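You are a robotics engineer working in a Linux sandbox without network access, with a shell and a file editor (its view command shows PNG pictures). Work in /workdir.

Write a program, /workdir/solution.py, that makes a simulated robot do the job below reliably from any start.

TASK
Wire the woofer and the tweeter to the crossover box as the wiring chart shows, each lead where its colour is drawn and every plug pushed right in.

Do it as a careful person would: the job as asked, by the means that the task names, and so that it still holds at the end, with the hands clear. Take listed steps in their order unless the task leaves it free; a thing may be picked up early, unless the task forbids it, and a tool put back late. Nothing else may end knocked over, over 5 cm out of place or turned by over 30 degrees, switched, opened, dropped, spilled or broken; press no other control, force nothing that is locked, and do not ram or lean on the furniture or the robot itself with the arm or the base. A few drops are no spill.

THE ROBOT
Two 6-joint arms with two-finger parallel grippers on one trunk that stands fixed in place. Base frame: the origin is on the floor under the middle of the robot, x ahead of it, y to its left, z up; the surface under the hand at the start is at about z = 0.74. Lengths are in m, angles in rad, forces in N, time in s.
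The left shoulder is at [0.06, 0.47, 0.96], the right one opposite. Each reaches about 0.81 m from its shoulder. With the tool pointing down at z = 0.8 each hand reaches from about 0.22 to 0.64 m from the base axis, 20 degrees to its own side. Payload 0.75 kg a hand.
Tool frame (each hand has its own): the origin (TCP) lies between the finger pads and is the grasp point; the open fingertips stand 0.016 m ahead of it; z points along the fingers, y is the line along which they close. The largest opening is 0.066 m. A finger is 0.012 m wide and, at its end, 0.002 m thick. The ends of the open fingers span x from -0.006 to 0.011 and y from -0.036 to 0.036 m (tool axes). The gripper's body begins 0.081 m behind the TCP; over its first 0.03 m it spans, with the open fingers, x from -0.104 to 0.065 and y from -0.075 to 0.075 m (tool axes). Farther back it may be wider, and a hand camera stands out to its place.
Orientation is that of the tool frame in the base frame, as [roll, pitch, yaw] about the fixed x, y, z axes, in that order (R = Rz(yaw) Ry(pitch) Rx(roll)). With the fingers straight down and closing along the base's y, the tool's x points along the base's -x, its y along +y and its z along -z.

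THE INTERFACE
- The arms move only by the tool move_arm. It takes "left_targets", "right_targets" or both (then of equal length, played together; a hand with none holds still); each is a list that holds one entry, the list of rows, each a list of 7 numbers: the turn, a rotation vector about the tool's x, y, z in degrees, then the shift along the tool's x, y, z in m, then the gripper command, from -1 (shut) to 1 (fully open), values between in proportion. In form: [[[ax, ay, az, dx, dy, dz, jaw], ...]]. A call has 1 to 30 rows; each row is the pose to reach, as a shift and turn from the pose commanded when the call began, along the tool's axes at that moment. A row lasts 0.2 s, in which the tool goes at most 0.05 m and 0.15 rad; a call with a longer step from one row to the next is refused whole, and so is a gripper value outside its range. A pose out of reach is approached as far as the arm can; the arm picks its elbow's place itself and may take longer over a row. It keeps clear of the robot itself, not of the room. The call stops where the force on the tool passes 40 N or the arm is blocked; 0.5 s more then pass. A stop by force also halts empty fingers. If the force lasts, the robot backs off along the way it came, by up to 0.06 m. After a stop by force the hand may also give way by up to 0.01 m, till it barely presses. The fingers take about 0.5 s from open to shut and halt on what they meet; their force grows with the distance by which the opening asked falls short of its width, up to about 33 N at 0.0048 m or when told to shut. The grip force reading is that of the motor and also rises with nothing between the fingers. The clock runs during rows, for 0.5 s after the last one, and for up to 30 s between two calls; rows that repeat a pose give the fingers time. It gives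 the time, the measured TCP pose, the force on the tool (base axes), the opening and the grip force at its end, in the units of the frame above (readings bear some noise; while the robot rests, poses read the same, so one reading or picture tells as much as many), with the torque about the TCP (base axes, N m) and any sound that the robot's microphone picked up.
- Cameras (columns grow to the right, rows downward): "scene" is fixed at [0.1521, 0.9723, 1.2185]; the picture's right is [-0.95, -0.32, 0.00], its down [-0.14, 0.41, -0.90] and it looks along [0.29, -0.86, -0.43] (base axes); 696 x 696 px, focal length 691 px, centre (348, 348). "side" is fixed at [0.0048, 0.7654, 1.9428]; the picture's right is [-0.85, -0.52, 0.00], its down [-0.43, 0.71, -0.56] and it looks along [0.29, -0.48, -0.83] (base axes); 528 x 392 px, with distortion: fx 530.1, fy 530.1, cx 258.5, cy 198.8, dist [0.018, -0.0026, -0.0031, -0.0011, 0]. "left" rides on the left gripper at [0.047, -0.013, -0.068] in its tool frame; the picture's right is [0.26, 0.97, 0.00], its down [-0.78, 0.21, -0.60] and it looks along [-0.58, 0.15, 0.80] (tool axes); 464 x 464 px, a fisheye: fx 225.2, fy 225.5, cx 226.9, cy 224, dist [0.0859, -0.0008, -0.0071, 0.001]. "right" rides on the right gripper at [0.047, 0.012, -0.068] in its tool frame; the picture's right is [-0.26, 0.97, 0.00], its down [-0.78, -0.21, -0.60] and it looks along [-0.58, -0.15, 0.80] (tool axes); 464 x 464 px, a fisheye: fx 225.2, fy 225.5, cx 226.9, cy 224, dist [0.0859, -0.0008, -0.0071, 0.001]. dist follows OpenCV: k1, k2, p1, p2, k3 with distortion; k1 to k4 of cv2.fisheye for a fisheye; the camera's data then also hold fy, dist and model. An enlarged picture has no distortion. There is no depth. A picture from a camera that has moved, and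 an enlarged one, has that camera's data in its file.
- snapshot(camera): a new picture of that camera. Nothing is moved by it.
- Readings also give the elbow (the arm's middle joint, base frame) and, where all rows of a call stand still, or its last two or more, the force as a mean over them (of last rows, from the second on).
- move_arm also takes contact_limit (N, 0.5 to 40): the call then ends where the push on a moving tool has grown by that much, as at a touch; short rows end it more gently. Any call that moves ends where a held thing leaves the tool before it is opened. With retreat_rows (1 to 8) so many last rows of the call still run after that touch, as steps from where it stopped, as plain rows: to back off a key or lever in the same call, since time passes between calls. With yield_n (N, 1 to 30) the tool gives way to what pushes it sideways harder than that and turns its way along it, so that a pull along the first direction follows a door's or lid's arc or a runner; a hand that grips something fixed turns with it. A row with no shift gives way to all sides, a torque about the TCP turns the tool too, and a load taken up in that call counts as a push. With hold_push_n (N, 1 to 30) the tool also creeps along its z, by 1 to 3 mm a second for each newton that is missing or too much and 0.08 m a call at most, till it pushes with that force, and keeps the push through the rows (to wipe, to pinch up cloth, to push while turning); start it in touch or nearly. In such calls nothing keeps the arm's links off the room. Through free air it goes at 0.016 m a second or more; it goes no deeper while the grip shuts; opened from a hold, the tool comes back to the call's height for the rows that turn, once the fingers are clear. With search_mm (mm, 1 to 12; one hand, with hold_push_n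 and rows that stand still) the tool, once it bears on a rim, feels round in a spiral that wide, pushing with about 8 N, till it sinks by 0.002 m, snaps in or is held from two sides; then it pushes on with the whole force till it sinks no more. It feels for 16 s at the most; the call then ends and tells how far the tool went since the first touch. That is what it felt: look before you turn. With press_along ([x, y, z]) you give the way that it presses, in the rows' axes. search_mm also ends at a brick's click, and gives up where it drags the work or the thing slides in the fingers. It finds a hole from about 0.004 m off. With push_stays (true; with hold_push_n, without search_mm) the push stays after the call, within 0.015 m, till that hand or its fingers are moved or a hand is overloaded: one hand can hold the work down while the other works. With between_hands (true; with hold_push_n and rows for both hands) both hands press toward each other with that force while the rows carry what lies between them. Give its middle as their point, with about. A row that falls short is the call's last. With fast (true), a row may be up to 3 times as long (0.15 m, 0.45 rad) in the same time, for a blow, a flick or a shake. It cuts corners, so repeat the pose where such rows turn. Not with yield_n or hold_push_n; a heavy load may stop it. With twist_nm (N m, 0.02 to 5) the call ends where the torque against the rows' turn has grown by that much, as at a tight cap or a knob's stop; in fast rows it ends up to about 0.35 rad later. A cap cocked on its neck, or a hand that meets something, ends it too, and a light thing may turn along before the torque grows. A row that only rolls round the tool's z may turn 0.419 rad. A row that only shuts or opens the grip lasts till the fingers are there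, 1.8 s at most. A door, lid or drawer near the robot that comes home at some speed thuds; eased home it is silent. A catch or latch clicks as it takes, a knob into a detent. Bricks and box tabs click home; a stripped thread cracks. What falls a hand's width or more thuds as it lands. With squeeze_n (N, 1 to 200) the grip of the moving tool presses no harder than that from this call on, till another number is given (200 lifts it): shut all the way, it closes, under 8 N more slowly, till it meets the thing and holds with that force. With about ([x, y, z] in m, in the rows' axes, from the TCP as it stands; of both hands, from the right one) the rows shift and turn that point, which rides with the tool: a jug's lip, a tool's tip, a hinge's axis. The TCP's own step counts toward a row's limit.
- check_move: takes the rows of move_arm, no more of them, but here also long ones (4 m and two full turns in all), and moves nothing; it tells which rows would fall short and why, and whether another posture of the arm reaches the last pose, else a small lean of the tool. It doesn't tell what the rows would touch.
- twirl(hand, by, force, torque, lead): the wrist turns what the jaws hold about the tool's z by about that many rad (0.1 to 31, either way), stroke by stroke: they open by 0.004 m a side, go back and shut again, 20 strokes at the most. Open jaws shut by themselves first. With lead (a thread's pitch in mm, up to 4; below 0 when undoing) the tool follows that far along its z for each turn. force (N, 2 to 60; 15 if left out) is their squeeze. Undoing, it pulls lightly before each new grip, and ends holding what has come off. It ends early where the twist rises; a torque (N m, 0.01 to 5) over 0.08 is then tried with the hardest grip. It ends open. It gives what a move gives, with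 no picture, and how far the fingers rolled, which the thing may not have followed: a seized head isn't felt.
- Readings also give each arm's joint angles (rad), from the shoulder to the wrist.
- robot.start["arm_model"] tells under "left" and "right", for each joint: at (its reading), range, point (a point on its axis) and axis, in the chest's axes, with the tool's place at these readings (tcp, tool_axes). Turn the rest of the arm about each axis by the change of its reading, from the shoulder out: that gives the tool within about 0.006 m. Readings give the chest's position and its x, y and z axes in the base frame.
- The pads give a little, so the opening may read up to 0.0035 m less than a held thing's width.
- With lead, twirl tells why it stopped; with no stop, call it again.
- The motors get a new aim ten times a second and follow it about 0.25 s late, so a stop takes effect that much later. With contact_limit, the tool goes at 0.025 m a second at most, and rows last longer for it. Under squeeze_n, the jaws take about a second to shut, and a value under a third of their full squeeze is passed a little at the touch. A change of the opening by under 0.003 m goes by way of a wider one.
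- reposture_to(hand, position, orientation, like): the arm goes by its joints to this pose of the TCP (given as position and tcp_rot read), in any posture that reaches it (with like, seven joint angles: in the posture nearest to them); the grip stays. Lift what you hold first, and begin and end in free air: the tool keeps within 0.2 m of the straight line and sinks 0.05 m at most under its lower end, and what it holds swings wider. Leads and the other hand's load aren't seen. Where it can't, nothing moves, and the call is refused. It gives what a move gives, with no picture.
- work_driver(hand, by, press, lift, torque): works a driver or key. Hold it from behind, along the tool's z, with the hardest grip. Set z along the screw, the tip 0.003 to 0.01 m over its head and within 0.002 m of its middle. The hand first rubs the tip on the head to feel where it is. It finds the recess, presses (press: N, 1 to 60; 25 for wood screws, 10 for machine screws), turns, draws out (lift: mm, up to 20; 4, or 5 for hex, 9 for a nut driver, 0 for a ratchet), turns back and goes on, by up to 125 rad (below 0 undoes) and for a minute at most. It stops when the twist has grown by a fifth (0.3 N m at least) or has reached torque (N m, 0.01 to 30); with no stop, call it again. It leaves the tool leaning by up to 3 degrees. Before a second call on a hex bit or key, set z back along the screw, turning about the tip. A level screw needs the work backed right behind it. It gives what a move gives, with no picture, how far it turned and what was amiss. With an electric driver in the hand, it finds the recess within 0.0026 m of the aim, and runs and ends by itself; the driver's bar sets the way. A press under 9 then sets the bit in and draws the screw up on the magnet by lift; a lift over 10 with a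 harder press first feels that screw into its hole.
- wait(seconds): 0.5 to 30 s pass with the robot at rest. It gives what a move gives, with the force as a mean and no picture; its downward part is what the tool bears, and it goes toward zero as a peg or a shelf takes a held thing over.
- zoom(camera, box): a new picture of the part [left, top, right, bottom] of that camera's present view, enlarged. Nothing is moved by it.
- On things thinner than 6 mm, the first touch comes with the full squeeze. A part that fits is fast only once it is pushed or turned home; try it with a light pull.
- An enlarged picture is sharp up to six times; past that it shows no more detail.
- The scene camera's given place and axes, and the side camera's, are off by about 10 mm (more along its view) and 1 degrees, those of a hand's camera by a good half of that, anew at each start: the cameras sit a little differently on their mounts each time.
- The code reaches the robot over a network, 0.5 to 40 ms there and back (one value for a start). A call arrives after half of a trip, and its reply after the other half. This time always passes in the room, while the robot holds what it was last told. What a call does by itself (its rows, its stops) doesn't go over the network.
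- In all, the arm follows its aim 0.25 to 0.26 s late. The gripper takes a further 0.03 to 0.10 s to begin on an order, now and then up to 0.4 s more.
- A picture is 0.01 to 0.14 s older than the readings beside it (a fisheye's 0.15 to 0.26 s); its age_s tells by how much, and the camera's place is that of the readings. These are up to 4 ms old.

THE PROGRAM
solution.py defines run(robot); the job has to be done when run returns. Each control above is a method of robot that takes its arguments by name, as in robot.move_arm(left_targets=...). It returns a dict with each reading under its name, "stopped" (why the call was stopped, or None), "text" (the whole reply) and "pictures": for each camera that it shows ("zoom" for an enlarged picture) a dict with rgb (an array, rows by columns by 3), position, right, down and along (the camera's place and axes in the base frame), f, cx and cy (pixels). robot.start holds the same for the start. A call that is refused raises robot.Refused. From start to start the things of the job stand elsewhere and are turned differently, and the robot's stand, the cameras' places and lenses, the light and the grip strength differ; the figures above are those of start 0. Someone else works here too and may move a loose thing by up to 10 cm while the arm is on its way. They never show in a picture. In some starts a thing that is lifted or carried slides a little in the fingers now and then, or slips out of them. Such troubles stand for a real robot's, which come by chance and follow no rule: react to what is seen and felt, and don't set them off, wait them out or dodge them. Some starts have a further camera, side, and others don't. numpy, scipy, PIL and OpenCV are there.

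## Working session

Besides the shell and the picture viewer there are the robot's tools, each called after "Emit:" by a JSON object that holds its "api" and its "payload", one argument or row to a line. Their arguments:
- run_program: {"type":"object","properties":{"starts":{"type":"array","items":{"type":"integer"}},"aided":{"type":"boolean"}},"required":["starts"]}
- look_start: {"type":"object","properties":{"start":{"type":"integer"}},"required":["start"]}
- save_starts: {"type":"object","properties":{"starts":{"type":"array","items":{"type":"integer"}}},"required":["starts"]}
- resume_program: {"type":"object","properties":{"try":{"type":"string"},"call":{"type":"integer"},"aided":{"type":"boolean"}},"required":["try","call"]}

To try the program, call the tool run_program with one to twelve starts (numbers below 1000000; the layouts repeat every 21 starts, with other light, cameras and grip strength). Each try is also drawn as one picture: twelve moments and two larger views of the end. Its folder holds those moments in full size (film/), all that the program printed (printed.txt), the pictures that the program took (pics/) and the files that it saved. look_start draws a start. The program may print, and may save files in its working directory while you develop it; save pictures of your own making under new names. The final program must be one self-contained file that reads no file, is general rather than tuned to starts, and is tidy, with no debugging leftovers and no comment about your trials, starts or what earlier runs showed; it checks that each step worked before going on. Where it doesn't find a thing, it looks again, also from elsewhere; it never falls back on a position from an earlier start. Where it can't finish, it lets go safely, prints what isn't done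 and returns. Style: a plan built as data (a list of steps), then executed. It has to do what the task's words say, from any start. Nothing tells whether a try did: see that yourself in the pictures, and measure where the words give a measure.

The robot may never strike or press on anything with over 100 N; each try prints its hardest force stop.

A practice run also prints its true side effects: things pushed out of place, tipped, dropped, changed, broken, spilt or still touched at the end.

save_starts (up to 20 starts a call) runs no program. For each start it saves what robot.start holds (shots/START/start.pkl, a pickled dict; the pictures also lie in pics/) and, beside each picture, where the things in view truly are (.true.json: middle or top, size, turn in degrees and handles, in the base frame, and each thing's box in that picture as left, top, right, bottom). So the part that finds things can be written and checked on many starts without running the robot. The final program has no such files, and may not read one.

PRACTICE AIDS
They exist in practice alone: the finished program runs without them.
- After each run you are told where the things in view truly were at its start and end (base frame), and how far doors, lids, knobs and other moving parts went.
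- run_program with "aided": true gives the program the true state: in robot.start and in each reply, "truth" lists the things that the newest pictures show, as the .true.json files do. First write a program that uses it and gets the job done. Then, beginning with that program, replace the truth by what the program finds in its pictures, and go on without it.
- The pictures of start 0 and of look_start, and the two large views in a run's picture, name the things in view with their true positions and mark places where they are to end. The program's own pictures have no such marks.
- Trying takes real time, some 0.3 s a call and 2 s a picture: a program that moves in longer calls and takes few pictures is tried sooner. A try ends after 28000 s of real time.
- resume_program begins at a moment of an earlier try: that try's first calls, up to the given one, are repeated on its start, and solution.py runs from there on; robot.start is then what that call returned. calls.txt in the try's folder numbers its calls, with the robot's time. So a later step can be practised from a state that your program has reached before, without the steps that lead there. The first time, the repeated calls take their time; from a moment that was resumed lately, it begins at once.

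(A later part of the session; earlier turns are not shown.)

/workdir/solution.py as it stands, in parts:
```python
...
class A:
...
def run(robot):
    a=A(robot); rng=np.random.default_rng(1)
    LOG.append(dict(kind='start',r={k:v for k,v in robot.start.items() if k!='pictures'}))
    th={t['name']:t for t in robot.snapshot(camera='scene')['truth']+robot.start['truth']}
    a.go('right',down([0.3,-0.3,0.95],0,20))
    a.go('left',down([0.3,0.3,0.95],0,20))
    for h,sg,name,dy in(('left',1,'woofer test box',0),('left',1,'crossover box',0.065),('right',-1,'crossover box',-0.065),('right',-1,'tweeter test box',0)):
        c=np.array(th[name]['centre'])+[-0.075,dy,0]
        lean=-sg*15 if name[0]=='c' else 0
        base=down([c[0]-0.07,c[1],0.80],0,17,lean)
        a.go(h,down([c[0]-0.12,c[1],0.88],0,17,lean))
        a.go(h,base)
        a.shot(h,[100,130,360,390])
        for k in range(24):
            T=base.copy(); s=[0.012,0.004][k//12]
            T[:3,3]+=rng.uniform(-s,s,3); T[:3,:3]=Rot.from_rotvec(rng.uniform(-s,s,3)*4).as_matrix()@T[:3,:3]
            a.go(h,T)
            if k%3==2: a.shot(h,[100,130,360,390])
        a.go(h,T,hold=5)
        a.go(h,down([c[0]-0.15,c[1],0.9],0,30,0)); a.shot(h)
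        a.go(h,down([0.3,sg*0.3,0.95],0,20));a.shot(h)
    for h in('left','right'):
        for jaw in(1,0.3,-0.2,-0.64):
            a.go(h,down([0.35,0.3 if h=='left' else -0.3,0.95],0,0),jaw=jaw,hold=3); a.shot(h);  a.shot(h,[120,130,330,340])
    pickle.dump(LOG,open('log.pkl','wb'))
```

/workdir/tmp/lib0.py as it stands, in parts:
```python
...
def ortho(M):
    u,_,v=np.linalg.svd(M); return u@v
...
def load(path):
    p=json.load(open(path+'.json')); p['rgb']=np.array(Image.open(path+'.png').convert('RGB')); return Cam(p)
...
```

```bash
cd /workdir; cat > tmp/kin.py <<'E'
import sys; sys.path.insert(0,'tmp')
from lib0 import *
J6=[0,1,3,4,5,6]
def pose(r,h):
    T=np.eye(4); T[:3,3]=r[h+'_position']; T[:3,:3]=Rot.from_euler('xyz',r[h+'_tcp_rot']).as_matrix(); return T
class Kin:
    def __init__(s,start,h):
        m=start['arm_model'][h]; o=np.array(start['chest position'])
        s.at=np.array(m['at'])[J6]; s.pt=np.array(m['point'])[J6]+o; s.ax=np.array(m['axis'])[J6]; s.ax/=np.linalg.norm(s.ax,axis=1)[:,None]
        s.T0=np.eye(4); s.T0[:3,3]=m['tcp']+o; s.T0[:3,:3]=ortho(np.array(m['tool_axes']).T)
    def fk(s,q,jac=False):
        T=np.eye(4); A=[];P=[]
        for a,p,d in zip(s.ax,s.pt,q-s.at):
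            A.append(T[:3,:3]@a); P.append(T[:3,:3]@p+T[:3,3])
            M=np.eye(4); M[:3,:3]=cv2.Rodrigues(a*d)[0]; M[:3,3]=p-M[:3,:3]@p; T=T@M
        T=T@s.T0
        if jac: A=np.array(A); return T,np.vstack([np.cross(A,T[:3,3]-np.array(P)).T,A.T])
        return T
    def ik(s,T,q):
        q=q.copy()
        for _ in range(20):
            F,J=s.fk(q,True); e=np.r_[T[:3,3]-F[:3,3],Rot.from_matrix(T[:3,:3]@F[:3,:3].T).as_rotvec()]
            q+=np.linalg.solve(J.T@J+1e-6*np.eye(6),J.T@e)
        return q
if __name__=='__main__':
  np.set_printoptions(linewidth=200,suppress=True,precision=1)
  for st in sys.argv[1:]:
    L=pickle.load(open(f'runs/{st}/log.pkl','rb')); K={h:Kin(L[0]['r'],h) for h in('left','right')}
    qp={h:K[h].at for h in K}
    for e in L[1:62+6]:
        if e['kind']!='move': continue
        h=e['h']; k=K[h]; q=np.array(e['r'][h+'_joint angles'])[J6]; T=pose(e['r'],h); F=k.fk(q)
        qc=k.ik(e['cmd'],q)
        print(h[0],'fkerr',(T[:3,3]-F[:3,3])*1000,'lag',(qc-q)*1000,'dq',(q-qp[h])*1000,'err',(T[:3,3]-e['cmd'][:3,3])*1000, e['r'][h+'_wrist_force']); qp[h]=q
E
python3 tmp/kin.py 005_start0
```

```text
r fkerr [-0.   0.6  0.6] lag [  2.6  -2.1   4.8 -19.   -1.8   6.9] dq [ -214.6 -1012.2  1572.   -292.4  -805.9   -52.9] err [-1.   2.5  0.6] [2.3, 3.2, 0.4]
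l fkerr [-0.1  0.3 -0.7] lag [  1.8 -12.1   9.    4.1  -7.2  -2.9] dq [ 527.5 -351.1  821.9 -314.7 -701.1  697.8] err [ 1.9  0.4 -1.4] [3.4, -2.9, 1.0]
l fkerr [-0.1  0.2 -0.3] lag [ -9.2  17.4 -10.9   8.4  -5.7 -15.5] dq [-425.  285.  -54.  136. -286. -463.] err [-4.1 -0.6  2.5] [-3.8, 1.4, 0.7]
l fkerr [ 0.2  0.1 -0.3] lag [-6.8 14.9 -7.5  1.5 -7.4 -6.6] dq [ -51.  324. -118.  -37. -208.    2.] err [-2.4 -1.5  3.5] [-4.1, 1.1, 2.1]
l fkerr [ 0.5 -0.2 -0.1] lag [-1.6 12.2  8.2 -5.5 -6.9  0. ] dq [ -11.   21.    3. -125.  -33.   94.] err [ 4.3 -2.   6.4] [0.7, -0.1, 2.0]
l fkerr [ 0.   0.  -0.6] lag [-3.9 10.5 -3.9 13.5 -1.7 -9.7] dq [ -19.    0.  -49.  256.   56. -232.] err [-0.3 -0.3  2.7] [-4.0, 1.1, 0.2]
l fkerr [ 0. -0. -0.] lag [ -0.3 -16.5  14.3  -9.8 -14.8   2.9] dq [   9.    2.   77. -164.  -95.  152.] err [ 0.5 -0.2 -4.1] [3.5, -1.0, -3.1]
l fkerr [ 0.4 -0.1 -0.1] lag [  1.8 -19.8  -5.7  -0.9   0.4   5.6] dq [ 31. -17. -12.  40.  70.  37.] err [-4.7  2.2 -9.3] [-0.6, 1.2, -4.0]
l fkerr [ 0.1 -0.2 -0.2] lag [ -3.2  10.8  -4.3  -7.1 -12.7   1.3] dq [-36.   7. -33.  -5. -26. -25.] err [-2.7 -0.8  2.3] [-3.2, 0.9, 2.3]
l fkerr [-0.5 -0.  -0.6] lag [ 4.9  8.7 -5.7 -2.6  4.7  5.4] dq [ 57.   1. -20. -70.  75.  96.] err [-0.3  1.5  1.6] [-3.4, 1.6, 0.6]
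l fkerr [-0.   0.1 -0.4] lag [ -6.7 -20.4  11.1  14.9  -9.8 -14.8] dq [ -43.    0.   56.  140.  -66. -158.] err [-0.7 -1.  -6.1] [3.3, -1.5, -1.7]
l fkerr [ 0.5  0.4 -0.2] lag [  2.2 -10.6  -8.1 -13.3   2.2  10.4] dq [ 21.   0. -43. -68.  49.  66.] err [-4.2  1.6 -6.6] [-0.9, 0.6, -2.0]
l fkerr [-0.   0.1 -0.1] lag [ -5.5 -18.8  11.5  -7.6 -14.    4.2] dq [   0.  -17.   55. -128.  -44.  113.] err [-1.3 -1.5 -5.4] [3.9, -1.8, -2.9]
l fkerr [-0.3  0.2 -0.5] lag [ -3.3   3.2  -5.8   9.6   0.7 -10.8] dq [ 33.  -2. -59.  86.  99. -85.] err [-1.9  0.3 -0.5] [-3.1, 1.8, -0.8]
l fkerr [ 0.1  0.6 -0.5] lag [-4.3 13.7 -3.7  4.  -6.1 -7.2] dq [ -5.   4.  -2.  31. -21. -44.] err [-0.7 -0.4  3.9] [-1.8, 0.8, 1.5]
l fkerr [-0.3  0.3 -0.3] lag [ -4.  -22.4  13.7 -13.7 -10.7   9.3] dq [ -14.    0.   48. -131.  -66.  121.] err [-0.8 -1.5 -6.5] [4.6, -2.1, -2.7]
l fkerr [-0.2 -0.   0.1] lag [ -5.4  11.1  -6.3   7.3   1.3 -12. ] dq [ -32.   10.  -37.  171.    2. -156.] err [-1.2 -1.5  3.2] [-3.7, 1.0, 0.4]
l fkerr [ 0.3 -0.1  0.2] lag [-3.5  7.  -2.7 -4.3 -3.3  5.1] dq [-12.   0.   0.  21.   7. -59.] err [-0.8 -1.5  2.1] [-3.5, 1.4, -0.5]
l fkerr [ 0.2  0.2 -0. ] lag [ 1.7  4.4 -0.9 -5.3 -5.4  2.3] dq [ 14.   0.   0. -21.  -7.  45.] err [-0.5  0.9  1.2] [0.7, -0.2, 0.0]
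l fkerr [ 0.3  0.4 -0.1] lag [ -3.5   9.2   9.4   0.1 -13.6   0.7] dq [  2.   0.   0.  -5. -12.   4.] err [ 2.8 -1.3  5.2] [1.6, 0.0, 2.1]
l fkerr [0.2 0.4 0. ] lag [ 0.6  3.2  7.   3.   3.6 -0.6] dq [  0.   0.  10. -42.   3.  35.] err [ 4.4 -0.6  3.3] [2.7, 0.0, 0.7]
l fkerr [-0.1  0.1  0. ] lag [-0.6  4.3 -4.8 -5.2 -2.   8.5] dq [-11.   0.  -7.  51.  12. -65.] err [-1.9  0.   0.4] [-2.9, 1.1, -0.3]
l fkerr [ 0.2  0.2 -0. ] lag [-0.  10.6 -2.1  5.4 -8.4 -3.2] dq [  7.   7.  -1. -26. -17.  54.] err [-0.3  1.1  3.3] [-1.8, 1.4, 2.7]
l fkerr [0.1 0.3 0.1] lag [ 2.6  7.8 -4.  -7.4 -1.8  3.5] dq [  4.   0.  -2.   9.  16. -10.] err [-0.6  1.1  2.1] [-3.9, 1.3, 0.4]
l fkerr [ 0.2  0.1 -0.1] lag [ -1.6  -7.3  10.8  -6.4 -10.8   2.4] dq [-11.   0.   0.   7.   0. -23.] err [ 1.2 -1.  -1. ] [1.8, -1.7, -0.2]
l fkerr [-0.1  0.  -0.2] lag [ 2.7 -3.5  7.  -3.1 -5.7  7.7] dq [ 14.   0.  17. -30. -23.  45.] err [ 1.4  0.7 -0.3] [2.4, -0.4, -1.0]
l fkerr [-0.1  0.3 -0.2] lag [ -1.    1.7  -7.5 -11.1   3.4  12.8] dq [ -7.   0. -19.   3.  33.  -7.] err [-2.8 -0.4 -1.3] [-3.1, 0.8, 0.2]
l fkerr [ 0.3  0.  -0. ] lag [  0.3   8.6   9.6   2.1 -16.   -8.7] dq [  0.   0.   4.  -8. -26.  -1.] err [3.  0.2 5. ] [2.3, -0.9, 2.5]
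l fkerr [-0.4  0.5 -0.3] lag [  0.3   8.6   8.6  -0.9 -11.   -2.7] dq [ 0.  0.  1.  3. -5. -6.] err [2.6 0.1 4.7] [-0.9, -0.9, 0.7]
l fkerr [ 0.1 -0.   0.1] lag [  2.4 -15.5   4.8   8.3   6.6  -9.6] dq [ 152. -511.  341. -312.   40.  407.] err [ 2.3 -0.2 -2.7] [4.0, -0.9, -0.9]
l fkerr [0.2 0.3 0. ] lag [ -4.2 -12.1 -11.   16.1   3.8 -12.9] dq [ 339. -114. -136.  206.  462.   73.] err [-0.7  2.7 -6.1] [0.6, -0.2, -2.6]
l fkerr [-0.2  0.3 -0.7] lag [ -3.4  12.9  -6.2  17.9 -11.7 -13.5] dq [ -79.  417. -224.  310. -371. -204.] err [-2.6  2.8  1.8] [-3.2, 1.7, -0.1]
l fkerr [0.5 0.4 0.1] lag [ -3.6  11.6  -7.8  16.3  -9.9 -14.1] dq [ -85.  285. -101.  100. -180. -171.] err [-2.6  1.7  2.4] [-3.6, 2.8, 1.0]
l fkerr [-0.2  0.1 -0.2] lag [ -2.5   9.4  -2.9  14.4  -4.3 -16.1] dq [-13.  10.  -2.  -4.   2. -42.] err [-0.7  0.3  2.9] [-3.1, 1.3, 0.9]
l fkerr [-0.2 -0.1 -0.4] lag [  4.    9.7  -3.2   0.7 -13.1   1.9] dq [  21.   25.  -38. -159.   -7.  211.] err [-0.7  2.9  2.2] [-2.9, 2.0, 1.5]
l fkerr [-0.1  0.  -0.1] lag [  5.7 -16.8  10.9  11.3 -10.6   0.3] dq [ 25.   2.  33. -24.  -4.  67.] err [ 1.8  3.  -5.5] [2.7, -2.3, -0.4]
l fkerr [ 0.3 -0.3  0.3] lag [ -3.  -24.6   7.   31.9  -5.4 -25.8] dq [ -44.   -7.    9.  168.  -26. -189.] err [-1.3  1.5 -9.5] [4.0, -2.6, -1.9]
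l fkerr [ 0.3 -0.2  0.1] lag [ -3.1 -25.6   9.7  25.    1.2 -25.4] dq [ -16.  -35.   28.  104.   28. -152.] err [ 0.4  0.2 -8.7] [3.2, -3.2, -3.1]
l fkerr [-0.4  0.6 -0.8] lag [ -0.3  13.9  -9.5  28.2   3.3 -25.3] dq [ 11.  36. -46.  -1.  21.   6.] err [-0.4  2.9  2.9] [-3.6, 2.8, 0.6]
l fkerr [ 0.   0.4 -0.4] lag [  4.7   3.2   2.6  -0.9 -11.5   5.8] dq [  26.    4.   -5. -234.  -44.  214.] err [0.9 2.6 0.9] [-0.7, 1.8, 0.8]
l fkerr [ 0.   0.7 -0.2] lag [-2.  -6.1 -5.  14.8  0.7 -7.7] dq [ -19.    0.  -65.  145.  115. -104.] err [-2.2  2.6 -4.5] [-2.6, 2.1, -0.8]
l fkerr [-0.2  0.7 -0.5] lag [ -2.2 -10.7  14.2  44.8 -13.7 -44.8] dq [   0.    0.  103.    3. -145.  -18.] err [ 1.6  0.9 -2.7] [2.9, -2.1, -1.0]
l fkerr [-0.  -0.4  0.3] lag [  6.2 -25.6  -6.9  17.7   2.6  -6.6] dq [ 17.  -5. -17.  31.  70.   7.] err [ -3.    6.9 -13. ] [-1.8, 0.4, -2.5]
l fkerr [ 0.4 -0.   0.2] lag [ -2.5  -9.1  -9.9  17.3   5.5 -10.9] dq [ -54.   -2.  -26.  109.   18. -183.] err [-3.4  2.8 -6.5] [-2.2, 0.9, -1.2]
l fkerr [-0.3  0.5 -0.7] lag [  6.  -25.1  11.9  -0.7  -6.    0.6] dq [  40.  -23.   54. -192.  -32.  241.] err [ 1.   2.7 -9. ] [3.7, -1.3, -1.9]
l fkerr [-0.  -0.2  0.1] lag [  4.5  -2.3  -4.4  18.5 -11.9  -8.9] dq [ 16.   0. -19.  -7.  -7.  19.] err [-1.7  5.  -3.1] [-2.5, 1.1, 0.1]
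l fkerr [ 0.1  0.3 -0.4] lag [ -2.1   8.2  -3.3  17.6  -4.2 -15.4] dq [ -5.   0.  -2.  42. -10. -68.] err [-0.5  0.9  2. ] [-3.6, 2.4, 1.0]
l fkerr [ 0.1 -0.  -0.4] lag [  3.5   9.2  -7.4  19.3  -1.3 -12.8] dq [  3.   0.   0. -21.   0.  51.] err [0.3 3.3 1.7] [-3.4, 2.6, 1.3]
l fkerr [ 0.2 -0.6  0.3] lag [ -3.6   9.2  -9.   30.9   4.3 -31. ] dq [-21.   2. -28.  42.  44. -84.] err [-0.7  0.9  2.1] [-3.5, 1.2, 0.9]
l fkerr [0.4 0.3 0. ] lag [  5.4   7.7  11.1  -2.2 -13.7  11.6] dq [ 13.   0.  14.   0. -39.  12.] err [4.3 0.1 5.6] [0.2, -0.1, 1.8]
```

```bash
cd /workdir; cat > tmp/face0.py <<'E'
import sys; sys.path.insert(0,'tmp')
from kin import *
# face frame: x into the face, y left, z up, origin midway between the discs
def face_model(g):
    R,SP,SZ,SL,SW=g
    P=[];N=[]
    for sy in(1,-1):
        for a in np.linspace(0,2*np.pi,40,endpoint=False):
            n=np.array([0,np.cos(a),np.sin(a)]); P.append([0,sy*SP/2,0]+R*n); N.append(n)
        c=np.array([0,sy*SP/2,-SZ])
        for u,v in (([0,1,0],[0,0,1]),([0,0,1],[0,1,0]))[:2 if sy>0 else 1]:
            u=np.array(u,float);v=np.array(v,float)
            for s in(1,-1):
                for t in(-.8,-.5,.5,.8): P.append(c+t*SL*u+s*SW*v); N.append(s*v)
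                for _ in range(2): P.append(c+s*SL*u); N.append(s*u)
    return np.array(P),np.array(N)
G0=np.array([11,52,24,6,1.3])/1000
def sample(im,q):
    q=(q-0.5).astype(np.float32); return cv2.remap(im,q[...,0],q[...,1],cv2.INTER_LINEAR,borderValue=np.nan)
def tf(T,P): return P@T[:3,:3].T+T[:3,3]
def dT(x):
    T=np.eye(4); T[:3,:3]=cv2.Rodrigues(np.array(x[3:6],float))[0]; T[:3,3]=x[:3]; return T
def edges(cam,im,T,P,N,r):
    q=cam.pc(tf(T,P)); t=cam.pc(tf(T,P+1e-4*np.cross(N,[1,0,0])))-q; o=cam.pc(tf(T,P+1e-4*N))-q
    n=np.c_[t[:,1],-t[:,0]]; n/=np.linalg.norm(n,axis=1)[:,None]; n*=np.sign((n*o).sum(1))[:,None]
    s=np.arange(-r-1,r+1.01,0.5); pr=sample(im,q[:,None]+s[None,:,None]*n[:,None])
    g=np.nan_to_num(pr[:,2:]-pr[:,:-2]); k=np.argmax(g[:,1:-1],1)+1; i=np.arange(len(q))
    a,b,c=g[i,k-1],g[i,k],g[i,k+1]; d=s[k+1]+0.5*np.clip(0.5*(a-c)/np.minimum(a-2*b+c,-1e-6),-1,1)
    return q+d[:,None]*n,n,(b>5)&(b>=a)&(b>=c)
def fit(cam,T,g=G0):
    im=cv2.GaussianBlur(cam.rgb[...,1].astype(np.float32),(0,0),1.0); P,N=face_model(g)
    for r in(8,5,3,2,2):
        e,n,ok=edges(cam,im,T,P,N,r)
        f=lambda x:((cam.pc(tf(T@dT(x),P[ok]))-e[ok])*n[ok]).sum(1)
        s=least_squares(f,np.zeros(6),loss='cauchy',f_scale=r*0.15,x_scale=[.001]*3+[.01]*3); T=T@dT(s.x)
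    return T,e,n,ok,s.fun
def coarse(cam,T):
    im=cv2.GaussianBlur(cam.rgb.astype(np.float32),(0,0),1.5)
    P,N=face_model(G0); Pi=P[np.r_[0:40,64:104]]; Ni=N[np.r_[0:40,64:104]]
    best=(-1e9,)
    for dx in np.arange(-.02,.021,.005):
      for dy in np.arange(-.026,.0261,.002):
        for dz in np.arange(-.024,.0241,.002):
            T1=T@dT([dx,dy,dz,0,0,0])
            a=sample(im,cam.pc(tf(T1,Pi-0.002*Ni))[None])[0]; b=sample(im,cam.pc(tf(T1,Pi+0.002*Ni))[None])[0]
            sc=np.nansum(np.clip(b[:,1]-a[:,1],-30,30))+np.nansum(np.clip((a[:40,0]-a[:40,1])-(b[:40,0]-b[:40,1]),-30,30))
            if sc>best[0]: best=(sc,T1)
    return best[1]
def camT(cam):
    T=np.eye(4); T[:3,:3]=cam.R; T[:3,3]=cam.pos; return T
if __name__=='__main__':
  np.set_printoptions(linewidth=200,suppress=True,precision=1)
  OUT=[]
  for st in sys.argv[1:]:
    L=pickle.load(open(f'runs/{st}/log.pkl','rb'))
    th={t['name']:t for e in L if e['kind']=='pic' for t in e['truth']}
    pics=[e for e in L if e['kind']=='pic']
    for j,(name,dy) in enumerate((('woofer test box',0),('crossover box',0.065),('crossover box',-0.065),('tweeter test box',0))):
        b=th[name]; W=np.eye(4); W[:3,:3]=Rot.from_euler('z',b['yaw']+90,degrees=True).as_matrix(); W[:3,3]=[*b['centre'][:2],0.779]; W=W@dT([-.075,dy,0,0,0,0])
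        Wg=W; first=True
        for e in pics[11*j:11*j+9]:
            cam=Cam(e['pic']); C=camT(cam); T=np.linalg.inv(C)@Wg
            if first: T=coarse(cam,T)
            T,ed,n,ok,res=fit(cam,T); Wg=C@T; first=False
            Ct=W@np.linalg.inv(T)
            h=e['cam']; H=pose(e['r'],h); M=np.linalg.inv(H)@C
            print(st,j,'face-truth',(Wg[:3,3]-W[:3,3])*1000,np.degrees(Rot.from_matrix(Wg[:3,:3]@W[:3,:3].T).as_rotvec()),'campos err',(Ct[:3,3]-C[:3,3])*1000,ok.sum(),(abs(res)<.6).sum(),round(float(np.median(abs(res))),2),M[:3,3]*1000)
            OUT.append((st,j,e,T,W))
  pickle.dump(OUT,open('tmp/fits.pkl','wb'))
E
python3 tmp/face0.py 005_start0 005_start9 005_start5
```

```text
005_start0 0 face-truth [ 4.7 -6.6 -0.8] [ 0.7 -1.4 -2. ] campos err [-2.7  2.6  4.3] 116 116 0.06 [ 46.8 -12.4 -67.2]
005_start0 0 face-truth [-7.7 -3.4  2.1] [ 1.6 -2.1 -2.4] campos err [ 9.9 -0.4  2.7] 116 116 0.09 [ 47.1 -11.8 -67.2]
005_start0 0 face-truth [-5.8 -4.2 -1.7] [-6.1 -1.3 -3.1] campos err [  8.7 -11.    2.2] 11 9 0.02 [ 46.6 -12.2 -67.5]
005_start0 0 face-truth [-6.8 -3.  -2.5] [ -6.8   1.3 -13.4] campos err [ 10.2 -37.1  -3.1] 38 23 0.37 [ 46.7 -12.  -67.5]
005_start0 0 face-truth [-1.8 -2.3 -7. ] [2.7 3.  0.5] campos err [-2.1  7.2 -0.3] 43 26 0.47 [ 46.7 -11.8 -67.4]
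005_start0 0 face-truth [ 5.5 -5.9 -8.7] [-0.8  6.2 -3. ] campos err [-13.5  -2.5  -6.7] 39 24 0.52 [ 46.3 -12.  -67.6]
005_start0 0 face-truth [-1.6 -3.7 -5.1] [-4.5  1.7 -8.9] campos err [  1.5 -22.9  -0. ] 41 22 0.56 [ 46.8 -12.2 -67.2]
005_start0 0 face-truth [-2.6 -3.7 -4.9] [-2.3  1.8 -5.5] campos err [  1.1 -11.9   0.5] 37 22 0.46 [ 46.8 -11.9 -67.7]
005_start0 0 face-truth [ 1.5 -4.1 -7.7] [-4.9  4.3 -9.4] campos err [ -4.4 -24.4  -3.8] 40 22 0.34 [ 46.7 -12.  -67.6]
005_start0 1 face-truth [ 2.8 -7.2 -0.8] [ 0.3 -1.6 -1.3] campos err [-0.7  4.5  4.7] 116 116 0.07 [ 46.7 -12.  -67.3]
005_start0 1 face-truth [-9.7 -8.2  2.9] [ 0.3 -0.7 -1.8] campos err [10.3  4.3 -1.3] 116 116 0.07 [ 46.6 -12.1 -67.5]
005_start0 1 face-truth [ -1.  -11.4   0.7] [ 0.7 -1.2 -1.8] campos err [1.9 8.  1.9] 116 114 0.06 [ 46.7 -12.2 -67.3]
005_start0 1 face-truth [-10.9 -10.1   3.4] [ -7.2  -3.5 -12.5] campos err [ 14.3 -24.7   4.3] 15 10 0.05 [ 46.9 -12.1 -67.3]
005_start0 1 face-truth [-8.6 -6.6  3.1] [-8.7 -2.6 -1.7] campos err [11.3 -7.7  4.7] 42 36 0.07 [ 46.7 -12.2 -67.5]
005_start0 1 face-truth [-4.2 -8.8  1.7] [-14.6  -1.7   1.1] campos err [ 6.5 -7.3  2.8] 62 55 0.24 [ 46.8 -12.1 -67.4]
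005_start0 1 face-truth [-3.6 -7.8 -0.8] [-15.6  -0.5  -1.5] campos err [  4.3 -16.4   1.2] 59 50 0.07 [ 47.  -12.  -67.6]
005_start0 1 face-truth [-0.8 -9.8 -1.1] [-15.7  -1.3  -1.4] campos err [  2.5 -13.8   3.2] 59 49 0.06 [ 46.9 -12.1 -67.4]
005_start0 1 face-truth [-3.2 -8.   0.4] [-15.1  -1.   -0.3] campos err [  4.5 -11.1   2.3] 61 47 0.12 [ 46.9 -12.2 -67.4]
005_start0 2 face-truth [10.4  1.1 -7.1] [2.2 0.3 0.8] campos err [-10.9   4.2   6.3] 116 116 0.16 [ 47.6  12.5 -67.5]
005_start0 2 face-truth [ 5.5 -0.2 -0.7] [2.  0.5 0.7] campos err [-5.9  4.  -0.6] 116 114 0.16 [ 48.   12.6 -67.3]
005_start0 2 face-truth [5.7 0.1 1.2] [ 2.  -0.   0.8] campos err [-5.8  4.2 -0.8] 109 106 0.15 [ 47.4  12.5 -67.6]
005_start0 2 face-truth [10.2 -2.3  1.4] [ 2.8 -0.1  0.5] campos err [-10.2   6.4  -0.8] 116 116 0.15 [ 47.4  12.4 -67.7]
005_start0 2 face-truth [ 6.5 -1.8 -2.6] [1.7 0.4 0.1] campos err [-6.9  4.3  1.5] 116 116 0.15 [ 47.3  12.4 -67.6]
005_start0 2 face-truth [ 6.7  0.8 -1. ] [2.1 0.1 0.9] campos err [-6.9  4.   0.8] 116 116 0.18 [ 47.4  12.4 -67.5]
005_start0 2 face-truth [ 6.9  1.4 -1.2] [2.5 0.2 1. ] campos err [-7.1  4.1  0.8] 116 114 0.17 [ 47.5  12.5 -67.2]
005_start0 2 face-truth [ 6.1  1.  -1.4] [2.2 0.2 0.8] campos err [-6.4  3.9  0.8] 116 116 0.17 [ 47.5  12.8 -67.6]
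005_start0 2 face-truth [ 6.5  0.7 -0.9] [2.1 0.1 0.9] campos err [-6.7  4.   0.6] 116 115 0.17 [ 47.4  12.6 -67.2]
005_start0 3 face-truth [ 8.  -0.2 -8.4] [ 2.3  0.2 -0.2] campos err [-8.3  3.   7.4] 116 116 0.15 [ 47.6  12.7 -67.3]
005_start0 3 face-truth [  8.7   0.7 -12.6] [ 2.2  2.3 -1.4] campos err [-12.5  -0.8   6.3] 31 20 0.22 [ 47.6  12.4 -67.4]
005_start0 3 face-truth [ 16.7  -0.2 -16.1] [  1.7 -15.8  -1.3] campos err [ 9.6  0.  55.1] 40 23 0.38 [ 47.5  12.6 -67.5]
005_start0 3 face-truth [ 5.3 -1.7 -3.2] [ 2.1  0.3 -0.2] campos err [-5.7  3.5  1.7] 116 116 0.16 [ 47.4  12.3 -67.5]
005_start0 3 face-truth [ 6.4 -0.6 -3. ] [ 1.7 -0.1  0.4] campos err [-6.1  3.9  2.7] 116 116 0.15 [ 47.5  12.6 -67.4]
005_start0 3 face-truth [ 6.7  0.  -0.7] [ 2.5 -0.1 -0.2] campos err [-6.7  2.3  0.4] 116 116 0.15 [ 47.8  12.8 -67.2]
005_start0 3 face-truth [ 5.4 -0.5 -1.9] [ 2.4  0.1 -0.1] campos err [-5.5  3.1  1. ] 116 116 0.18 [ 47.4  12.6 -67.1]
005_start0 3 face-truth [ 4.7 -1.5 -3.3] [ 2.3  0.1 -0.4] campos err [-5.   3.2  2.3] 116 116 0.14 [ 47.6  12.6 -67.7]
005_start0 3 face-truth [ 6.1 -0.  -0.6] [ 2.4  0.1 -0.4] campos err [-6.3  2.  -0.4] 116 116 0.14 [ 47.6  12.3 -67.5]
005_start9 0 face-truth [  9.3  11.3 -14. ] [ 1.4  2.5 -0.2] campos err [-13.1  -9.6   8.1] 116 116 0.05 [ 46.8 -12.  -67.5]
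005_start9 0 face-truth [  4.9  13.1 -12.5] [ 2.3  1.8 -0.4] campos err [ -6.9 -11.4   8.7] 116 116 0.06 [ 47.5 -11.9 -67.3]
005_start9 0 face-truth [ 4.7  8.9 -9.4] [ 1.9  3.2 -0. ] campos err [-9.5 -6.2  2.8] 116 116 0.07 [ 47.  -12.  -67.6]
005_start9 0 face-truth [  5.8  13.5 -10.1] [ 1.9  2.1 -0.3] campos err [ -8.3 -12.1   5.2] 116 116 0.09 [ 46.8 -11.7 -67.5]
005_start9 0 face-truth [ 7.4 13.9 -8.9] [ 1.9  2.  -0.3] campos err [ -9.8 -12.3   4.3] 116 116 0.06 [ 46.6 -11.8 -67.8]
005_start9 0 face-truth [ 7.1  9.6 -8.7] [ 1.4  2.2 -0.2] campos err [-10.1  -8.1   3.8] 116 116 0.06 [ 46.8 -12.  -67.5]
005_start9 0 face-truth [ 8.2 11.7 -9.4] [ 1.2  2.6 -0.4] campos err [-11.6 -10.9   3.4] 116 116 0.07 [ 46.7 -11.6 -67.4]
005_start9 0 face-truth [  6.3  12.3 -10.3] [ 1.6  2.5 -0.2] campos err [ -9.7 -10.5   4.9] 116 116 0.05 [ 47.3 -11.8 -67.3]
005_start9 0 face-truth [ 7.4 10.9 -9. ] [ 1.5  2.4 -0.2] campos err [-10.6  -9.4   3.8] 116 116 0.05 [ 46.9 -12.3 -67.5]
005_start9 1 face-truth [ 13.1   8.1 -13.3] [ 1.6  1.9 -1.3] campos err [-15.8  -9.    8.5] 116 116 0.07 [ 46.8 -11.9 -67.7]
005_start9 1 face-truth [  7.2   8.7 -14.3] [ 2.   2.3 -1. ] campos err [-9.4 -9.2  8.6] 116 116 0.07 [ 47.2 -12.  -67.6]
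005_start9 1 face-truth [ 10.9   5.8 -12.8] [ 1.7  2.2 -1.4] campos err [-13.8  -7.2   7.2] 116 116 0.06 [ 46.8 -12.3 -67.4]
005_start9 1 face-truth [  9.6   6.3 -14.7] [ 0.1 13.5 -6.8] campos err [-18.5 -24.6 -21.8] 17 12 0.18 [ 46.3 -12.1 -68.3]
005_start9 1 face-truth [ 9.9  7.8 -8.6] [  1.   46.4 -12.8] campos err [  -6.8  -44.5 -123.7] 72 46 0.37 [ 47. -12. -68.]
005_start9 1 face-truth [ 14.1   8.  -11.5] [ 1.3 58.5 -9.5] campos err [ -12.   -35.5 -157. ] 68 53 0.18 [ 46.8 -12.2 -67.4]
005_start9 1 face-truth [13.6  6.8 -9.5] [  1.2  57.9 -10.7] campos err [  -9.6  -37.5 -156. ] 66 52 0.2 [ 47.1 -12.1 -67.7]
005_start9 1 face-truth [ 14.1   7.1 -11.9] [ 1.4 59.8 -9.6] campos err [ -12.7  -34.1 -156.2] 64 54 0.1 [ 46.5 -12.1 -67.5]
005_start9 1 face-truth [ 12.9   7.3 -10.4] [  1.2  52.2 -11.7] campos err [  -9.   -39.2 -131.5] 67 51 0.23 [ 46.9 -11.9 -67.8]
005_start9 2 face-truth [-4.2 -2.8  0.8] [ 0.6 -0.6 -1.5] campos err [4.9 0.1 0.5] 116 116 0.05 [ 47.5  12.7 -67.5]
005_start9 2 face-truth [-8.9 -5.2  3. ] [ 0.3 -0.1 -1.3] campos err [ 9.   2.4 -2.7] 116 116 0.06 [ 47.8  12.5 -67.8]
005_start9 2 face-truth [-9.5 -4.2  4.1] [-0.7 -0.3 -1.7] campos err [ 9.9 -0.4 -3.4] 116 116 0.08 [ 47.9  12.3 -67.2]
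005_start9 2 face-truth [-4.  -6.   4.9] [ 1.2 -0.6 -1.9] campos err [ 4.9  3.1 -3.4] 116 116 0.08 [ 47.6  12.2 -67.4]
005_start9 2 face-truth [-8.  -3.8  4.3] [ 0.3 -0.3 -1.5] campos err [ 8.2  0.5 -3.7] 116 116 0.06 [ 47.7  12.4 -67.4]
005_start9 2 face-truth [-6.5 -3.   5.6] [ 0.1 -0.9 -1.2] campos err [ 7.5  0.4 -3.6] 116 116 0.07 [ 47.3  12.6 -67.6]
005_start9 2 face-truth [-7.2 -2.3  5.1] [ 0.7 -0.4 -1.4] campos err [ 7.6 -0.1 -4.1] 116 116 0.08 [ 47.5  12.3 -67.4]
005_start9 2 face-truth [-7.2 -2.8  5. ] [ 0.6 -0.5 -1.5] campos err [ 7.8  0.1 -4. ] 116 116 0.05 [ 47.5  12.9 -67.6]
005_start9 2 face-truth [-6.9 -2.9  5.6] [ 0.3 -0.8 -1.7] campos err [ 7.7 -0.5 -3.9] 116 116 0.08 [ 47.5  12.4 -67.2]
005_start9 3 face-truth [-3.6 -2.4  2.9] [ 0.7 -1.  -1.2] campos err [ 4.5  0.4 -0.8] 116 116 0.06 [ 47.5  12.7 -67.3]
005_start9 3 face-truth [-3.9 -2.3  7.6] [ 0.9 -0.6 -1.5] campos err [ 4.2 -0.1 -6.5] 116 116 0.07 [ 46.9  12.9 -67.7]
005_start9 3 face-truth [-7.2 -3.2  6.7] [ 0.7 -0.9 -1.4] campos err [ 7.5  0.5 -5. ] 116 116 0.06 [ 47.6  12.7 -67.2]
005_start9 3 face-truth [-5.7 -4.3  6.4] [ 0.6 -1.3 -0.9] campos err [ 6.7  3.1 -3.9] 116 116 0.06 [ 47.5  12.3 -67.3]
005_start9 3 face-truth [-5.  -1.1  6.7] [ 0.3 -1.6 -0.6] campos err [ 6.6 -0.1 -3.3] 116 116 0.06 [ 47.6  12.4 -67.3]
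005_start9 3 face-truth [-5.  -1.6  8.6] [ 0.8 -1.3 -1.1] campos err [ 6.1 -0.1 -5.9] 116 116 0.08 [ 47.6  12.7 -67.5]
005_start9 3 face-truth [-7.1 -2.2  7.3] [ 0.6 -1.  -1.3] campos err [ 7.8 -0.2 -5.2] 116 116 0.05 [ 47.5  12.5 -67.6]
005_start9 3 face-truth [-8.3 -1.8  5.1] [ 0.8 -1.1 -1.3] campos err [ 9.2 -0.3 -2.9] 116 116 0.06 [ 48.   12.8 -67.3]
005_start9 3 face-truth [-6.4 -1.2  7.9] [ 0.7 -1.  -1.3] campos err [ 7.2 -0.9 -5.7] 116 116 0.07 [ 47.5  12.8 -67.5]
005_start5 0 face-truth [14.4  6.7 -6.9] [ 4.9  0.1 -3.8] campos err [-12.7  -9.5   9. ] 116 116 0.08 [ 46.9 -13.4 -67.4]
005_start5 0 face-truth [ 8.4  6.4 -3.5] [ 5.8 -0.7 -4.4] campos err [ -5.7 -10.3   7.6] 116 116 0.05 [ 46.7 -13.4 -67.2]
005_start5 0 face-truth [ 8.7  2.2 -1.3] [ 5.4  0.5 -4.2] campos err [-6.6 -5.1  3.6] 116 116 0.06 [ 46.8 -13.4 -67.4]
005_start5 0 face-truth [ 9.4  7.8 -1.1] [ 5.3 -0.4 -4.1] campos err [ -7.  -12.2   4.6] 116 116 0.05 [ 46.8 -13.4 -67.5]
005_start5 0 face-truth [11.   8.9 -1.5] [ 5.4 -0.5 -4. ] campos err [ -8.1 -12.8   5.9] 116 116 0.08 [ 46.9 -13.3 -67.5]
005_start5 0 face-truth [12.2  4.9 -0.8] [ 4.9 -0.2 -3.7] campos err [-10.1  -7.5   3.7] 116 116 0.08 [ 46.9 -13.5 -67.5]
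005_start5 0 face-truth [11.7  6.1 -1.9] [ 4.9  0.1 -3.8] campos err [-10.1  -9.2   3.9] 116 116 0.07 [ 46.7 -13.3 -67.6]
005_start5 0 face-truth [10.8  6.  -2.3] [ 4.9  0.1 -4. ] campos err [-8.7 -9.3  4.8] 116 116 0.06 [ 46.9 -13.5 -67.6]
005_start5 0 face-truth [12.2  3.6 -1. ] [ 4.5 -0.3 -4.1] campos err [-9.6 -7.7  4.1] 116 116 0.08 [ 46.8 -13.5 -67.4]
005_start5 1 face-truth [15.   5.  -9.6] [ 5.  -1.2 -3.3] campos err [-12.3  -6.5  14.3] 116 116 0.07 [ 46.7 -13.5 -67.1]
005_start5 1 face-truth [11.6  5.  -3.2] [ 5.1 -1.2 -3.3] campos err [-8.8 -8.   8.6] 116 116 0.08 [ 46.9 -13.1 -67.2]
005_start5 1 face-truth [10.2  1.5 -9.2] [ 4.8 -0.6 -3.7] campos err [-8.7 -4.9 11.7] 116 116 0.06 [ 46.8 -13.  -67.2]
005_start5 1 face-truth [ 10.2   5.7 -12.8] [  4.7  -0.5 -11.4] campos err [ -5.6 -30.4  15.8] 66 43 0.36 [ 46.9 -13.1 -67. ]
005_start5 1 face-truth [ 4.8  3.3 -3.5] [ 5.4 -1.6 -3.6] campos err [-2.7 -6.5  8. ] 116 116 0.04 [ 47.  -13.5 -67.3]
005_start5 1 face-truth [11.4  4.5 -4. ] [ 4.9 -1.1 -3.1] campos err [-8.9 -6.1  8.5] 116 116 0.05 [ 46.9 -13.6 -67.2]
005_start5 1 face-truth [10.3  4.2 -4.6] [ 5.1 -1.  -3.5] campos err [-7.9 -6.4  8.6] 116 116 0.06 [ 47.  -13.4 -67. ]
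005_start5 1 face-truth [11.8  3.9 -4.8] [ 5.  -0.8 -3.2] campos err [-9.7 -5.3  8.4] 116 116 0.06 [ 46.7 -13.7 -67. ]
005_start5 1 face-truth [ 9.8  5.1 -4.1] [ 5.2 -0.9 -2.9] campos err [-7.9 -5.9  7.7] 116 116 0.07 [ 46.9 -13.7 -67.4]
005_start5 2 face-truth [ 12.3   4.7 -10.6] [-0.6 -1.1  2. ] campos err [-11.1  -0.8  13.1] 116 116 0.09 [ 47.3  12.1 -67.3]
005_start5 2 face-truth [ 4.3  2.1 -8.3] [-1.2 -0.6  2.5] campos err [-4.   2.4  9.6] 116 116 0.07 [ 47.6  12.2 -67.6]
005_start5 2 face-truth [ 3.1  3.1 -6.5] [-1.8 -1.   1.5] campos err [-2.5 -1.6  8.2] 78 75 0.07 [ 48.   12.4 -67.5]
005_start5 2 face-truth [-7.2  2.9 -4.3] [-2.5 -3.6 -1.3] campos err [12.6 -8.7 10.4] 37 21 0.46 [ 47.5  12.3 -67.7]
005_start5 2 face-truth [-15.6   1.2  -2.8] [-12.   -5.8  -9.5] campos err [ 27.8 -36.2   8.5] 35 24 0.3 [ 47.6  12.2 -67.4]
005_start5 2 face-truth [  6.7   3.6 -18.4] [0.5 1.  4.2] campos err [-9.1  7.3 16. ] 34 23 0.21 [ 47.7  12.4 -67.3]
005_start5 2 face-truth [  8.9   3.6 -19.6] [3.1 3.2 6.6] campos err [-14.2  17.6  11.8] 38 27 0.27 [ 48.   12.2 -67.2]
005_start5 2 face-truth [  6.9   4.4 -20.1] [-0.1  1.   2.5] campos err [-9.   1.3 17.8] 36 24 0.36 [ 47.6  12.4 -67.5]
005_start5 2 face-truth [  8.1   3.9 -17.8] [2.7 1.1 6.1] campos err [-10.3  14.9  15.5] 34 25 0.35 [ 47.6  12.5 -67.5]
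005_start5 3 face-truth [ 12.9   2.5 -11.6] [-0.7 -0.8  2.4] campos err [-11.1   2.6  13.9] 116 116 0.07 [ 47.8  12.8 -67.5]
005_start5 3 face-truth [ 9.7  2.2 -5.2] [-0.7 -0.7  2.5] campos err [-8.1  2.8  7. ] 116 116 0.05 [ 47.5  12.3 -67.4]
005_start5 3 face-truth [ 6.7  2.3 -8. ] [-0.1 -0.1  2.5] campos err [-5.6  3.8  8.3] 116 116 0.07 [ 47.8  12.  -67.4]
005_start5 3 face-truth [10.5 -0.8 -5.8] [-0.7 -1.1  2.7] campos err [-8.2  6.4  8.7] 116 116 0.08 [ 47.9  12.2 -67.7]
005_start5 3 face-truth [11.7  2.9 -5. ] [-1.5 -1.4  3.2] campos err [-8.9  3.1  8.9] 116 116 0.06 [ 47.8  12.2 -67.3]
005_start5 3 face-truth [11.3  3.8 -3.6] [-0.6 -1.1  2.7] campos err [-9.3  2.1  6.5] 116 116 0.07 [ 47.4  12.3 -67.3]
005_start5 3 face-truth [ 8.9  2.8 -4.5] [-0.7 -0.9  2.5] campos err [-7.1  2.7  6.9] 116 116 0.07 [ 47.4  12.7 -67.5]
005_start5 3 face-truth [ 7.8  2.8 -5.5] [-0.7 -1.1  2.1] campos err [-5.7  1.5  8.3] 116 116 0.07 [ 47.6  12.6 -67.3]
005_start5 3 face-truth [ 9.6  4.5 -3.3] [-0.8 -0.8  2.5] campos err [-7.8  0.7  5.6] 116 116 0.06 [ 47.6  12.5 -67.7]
```

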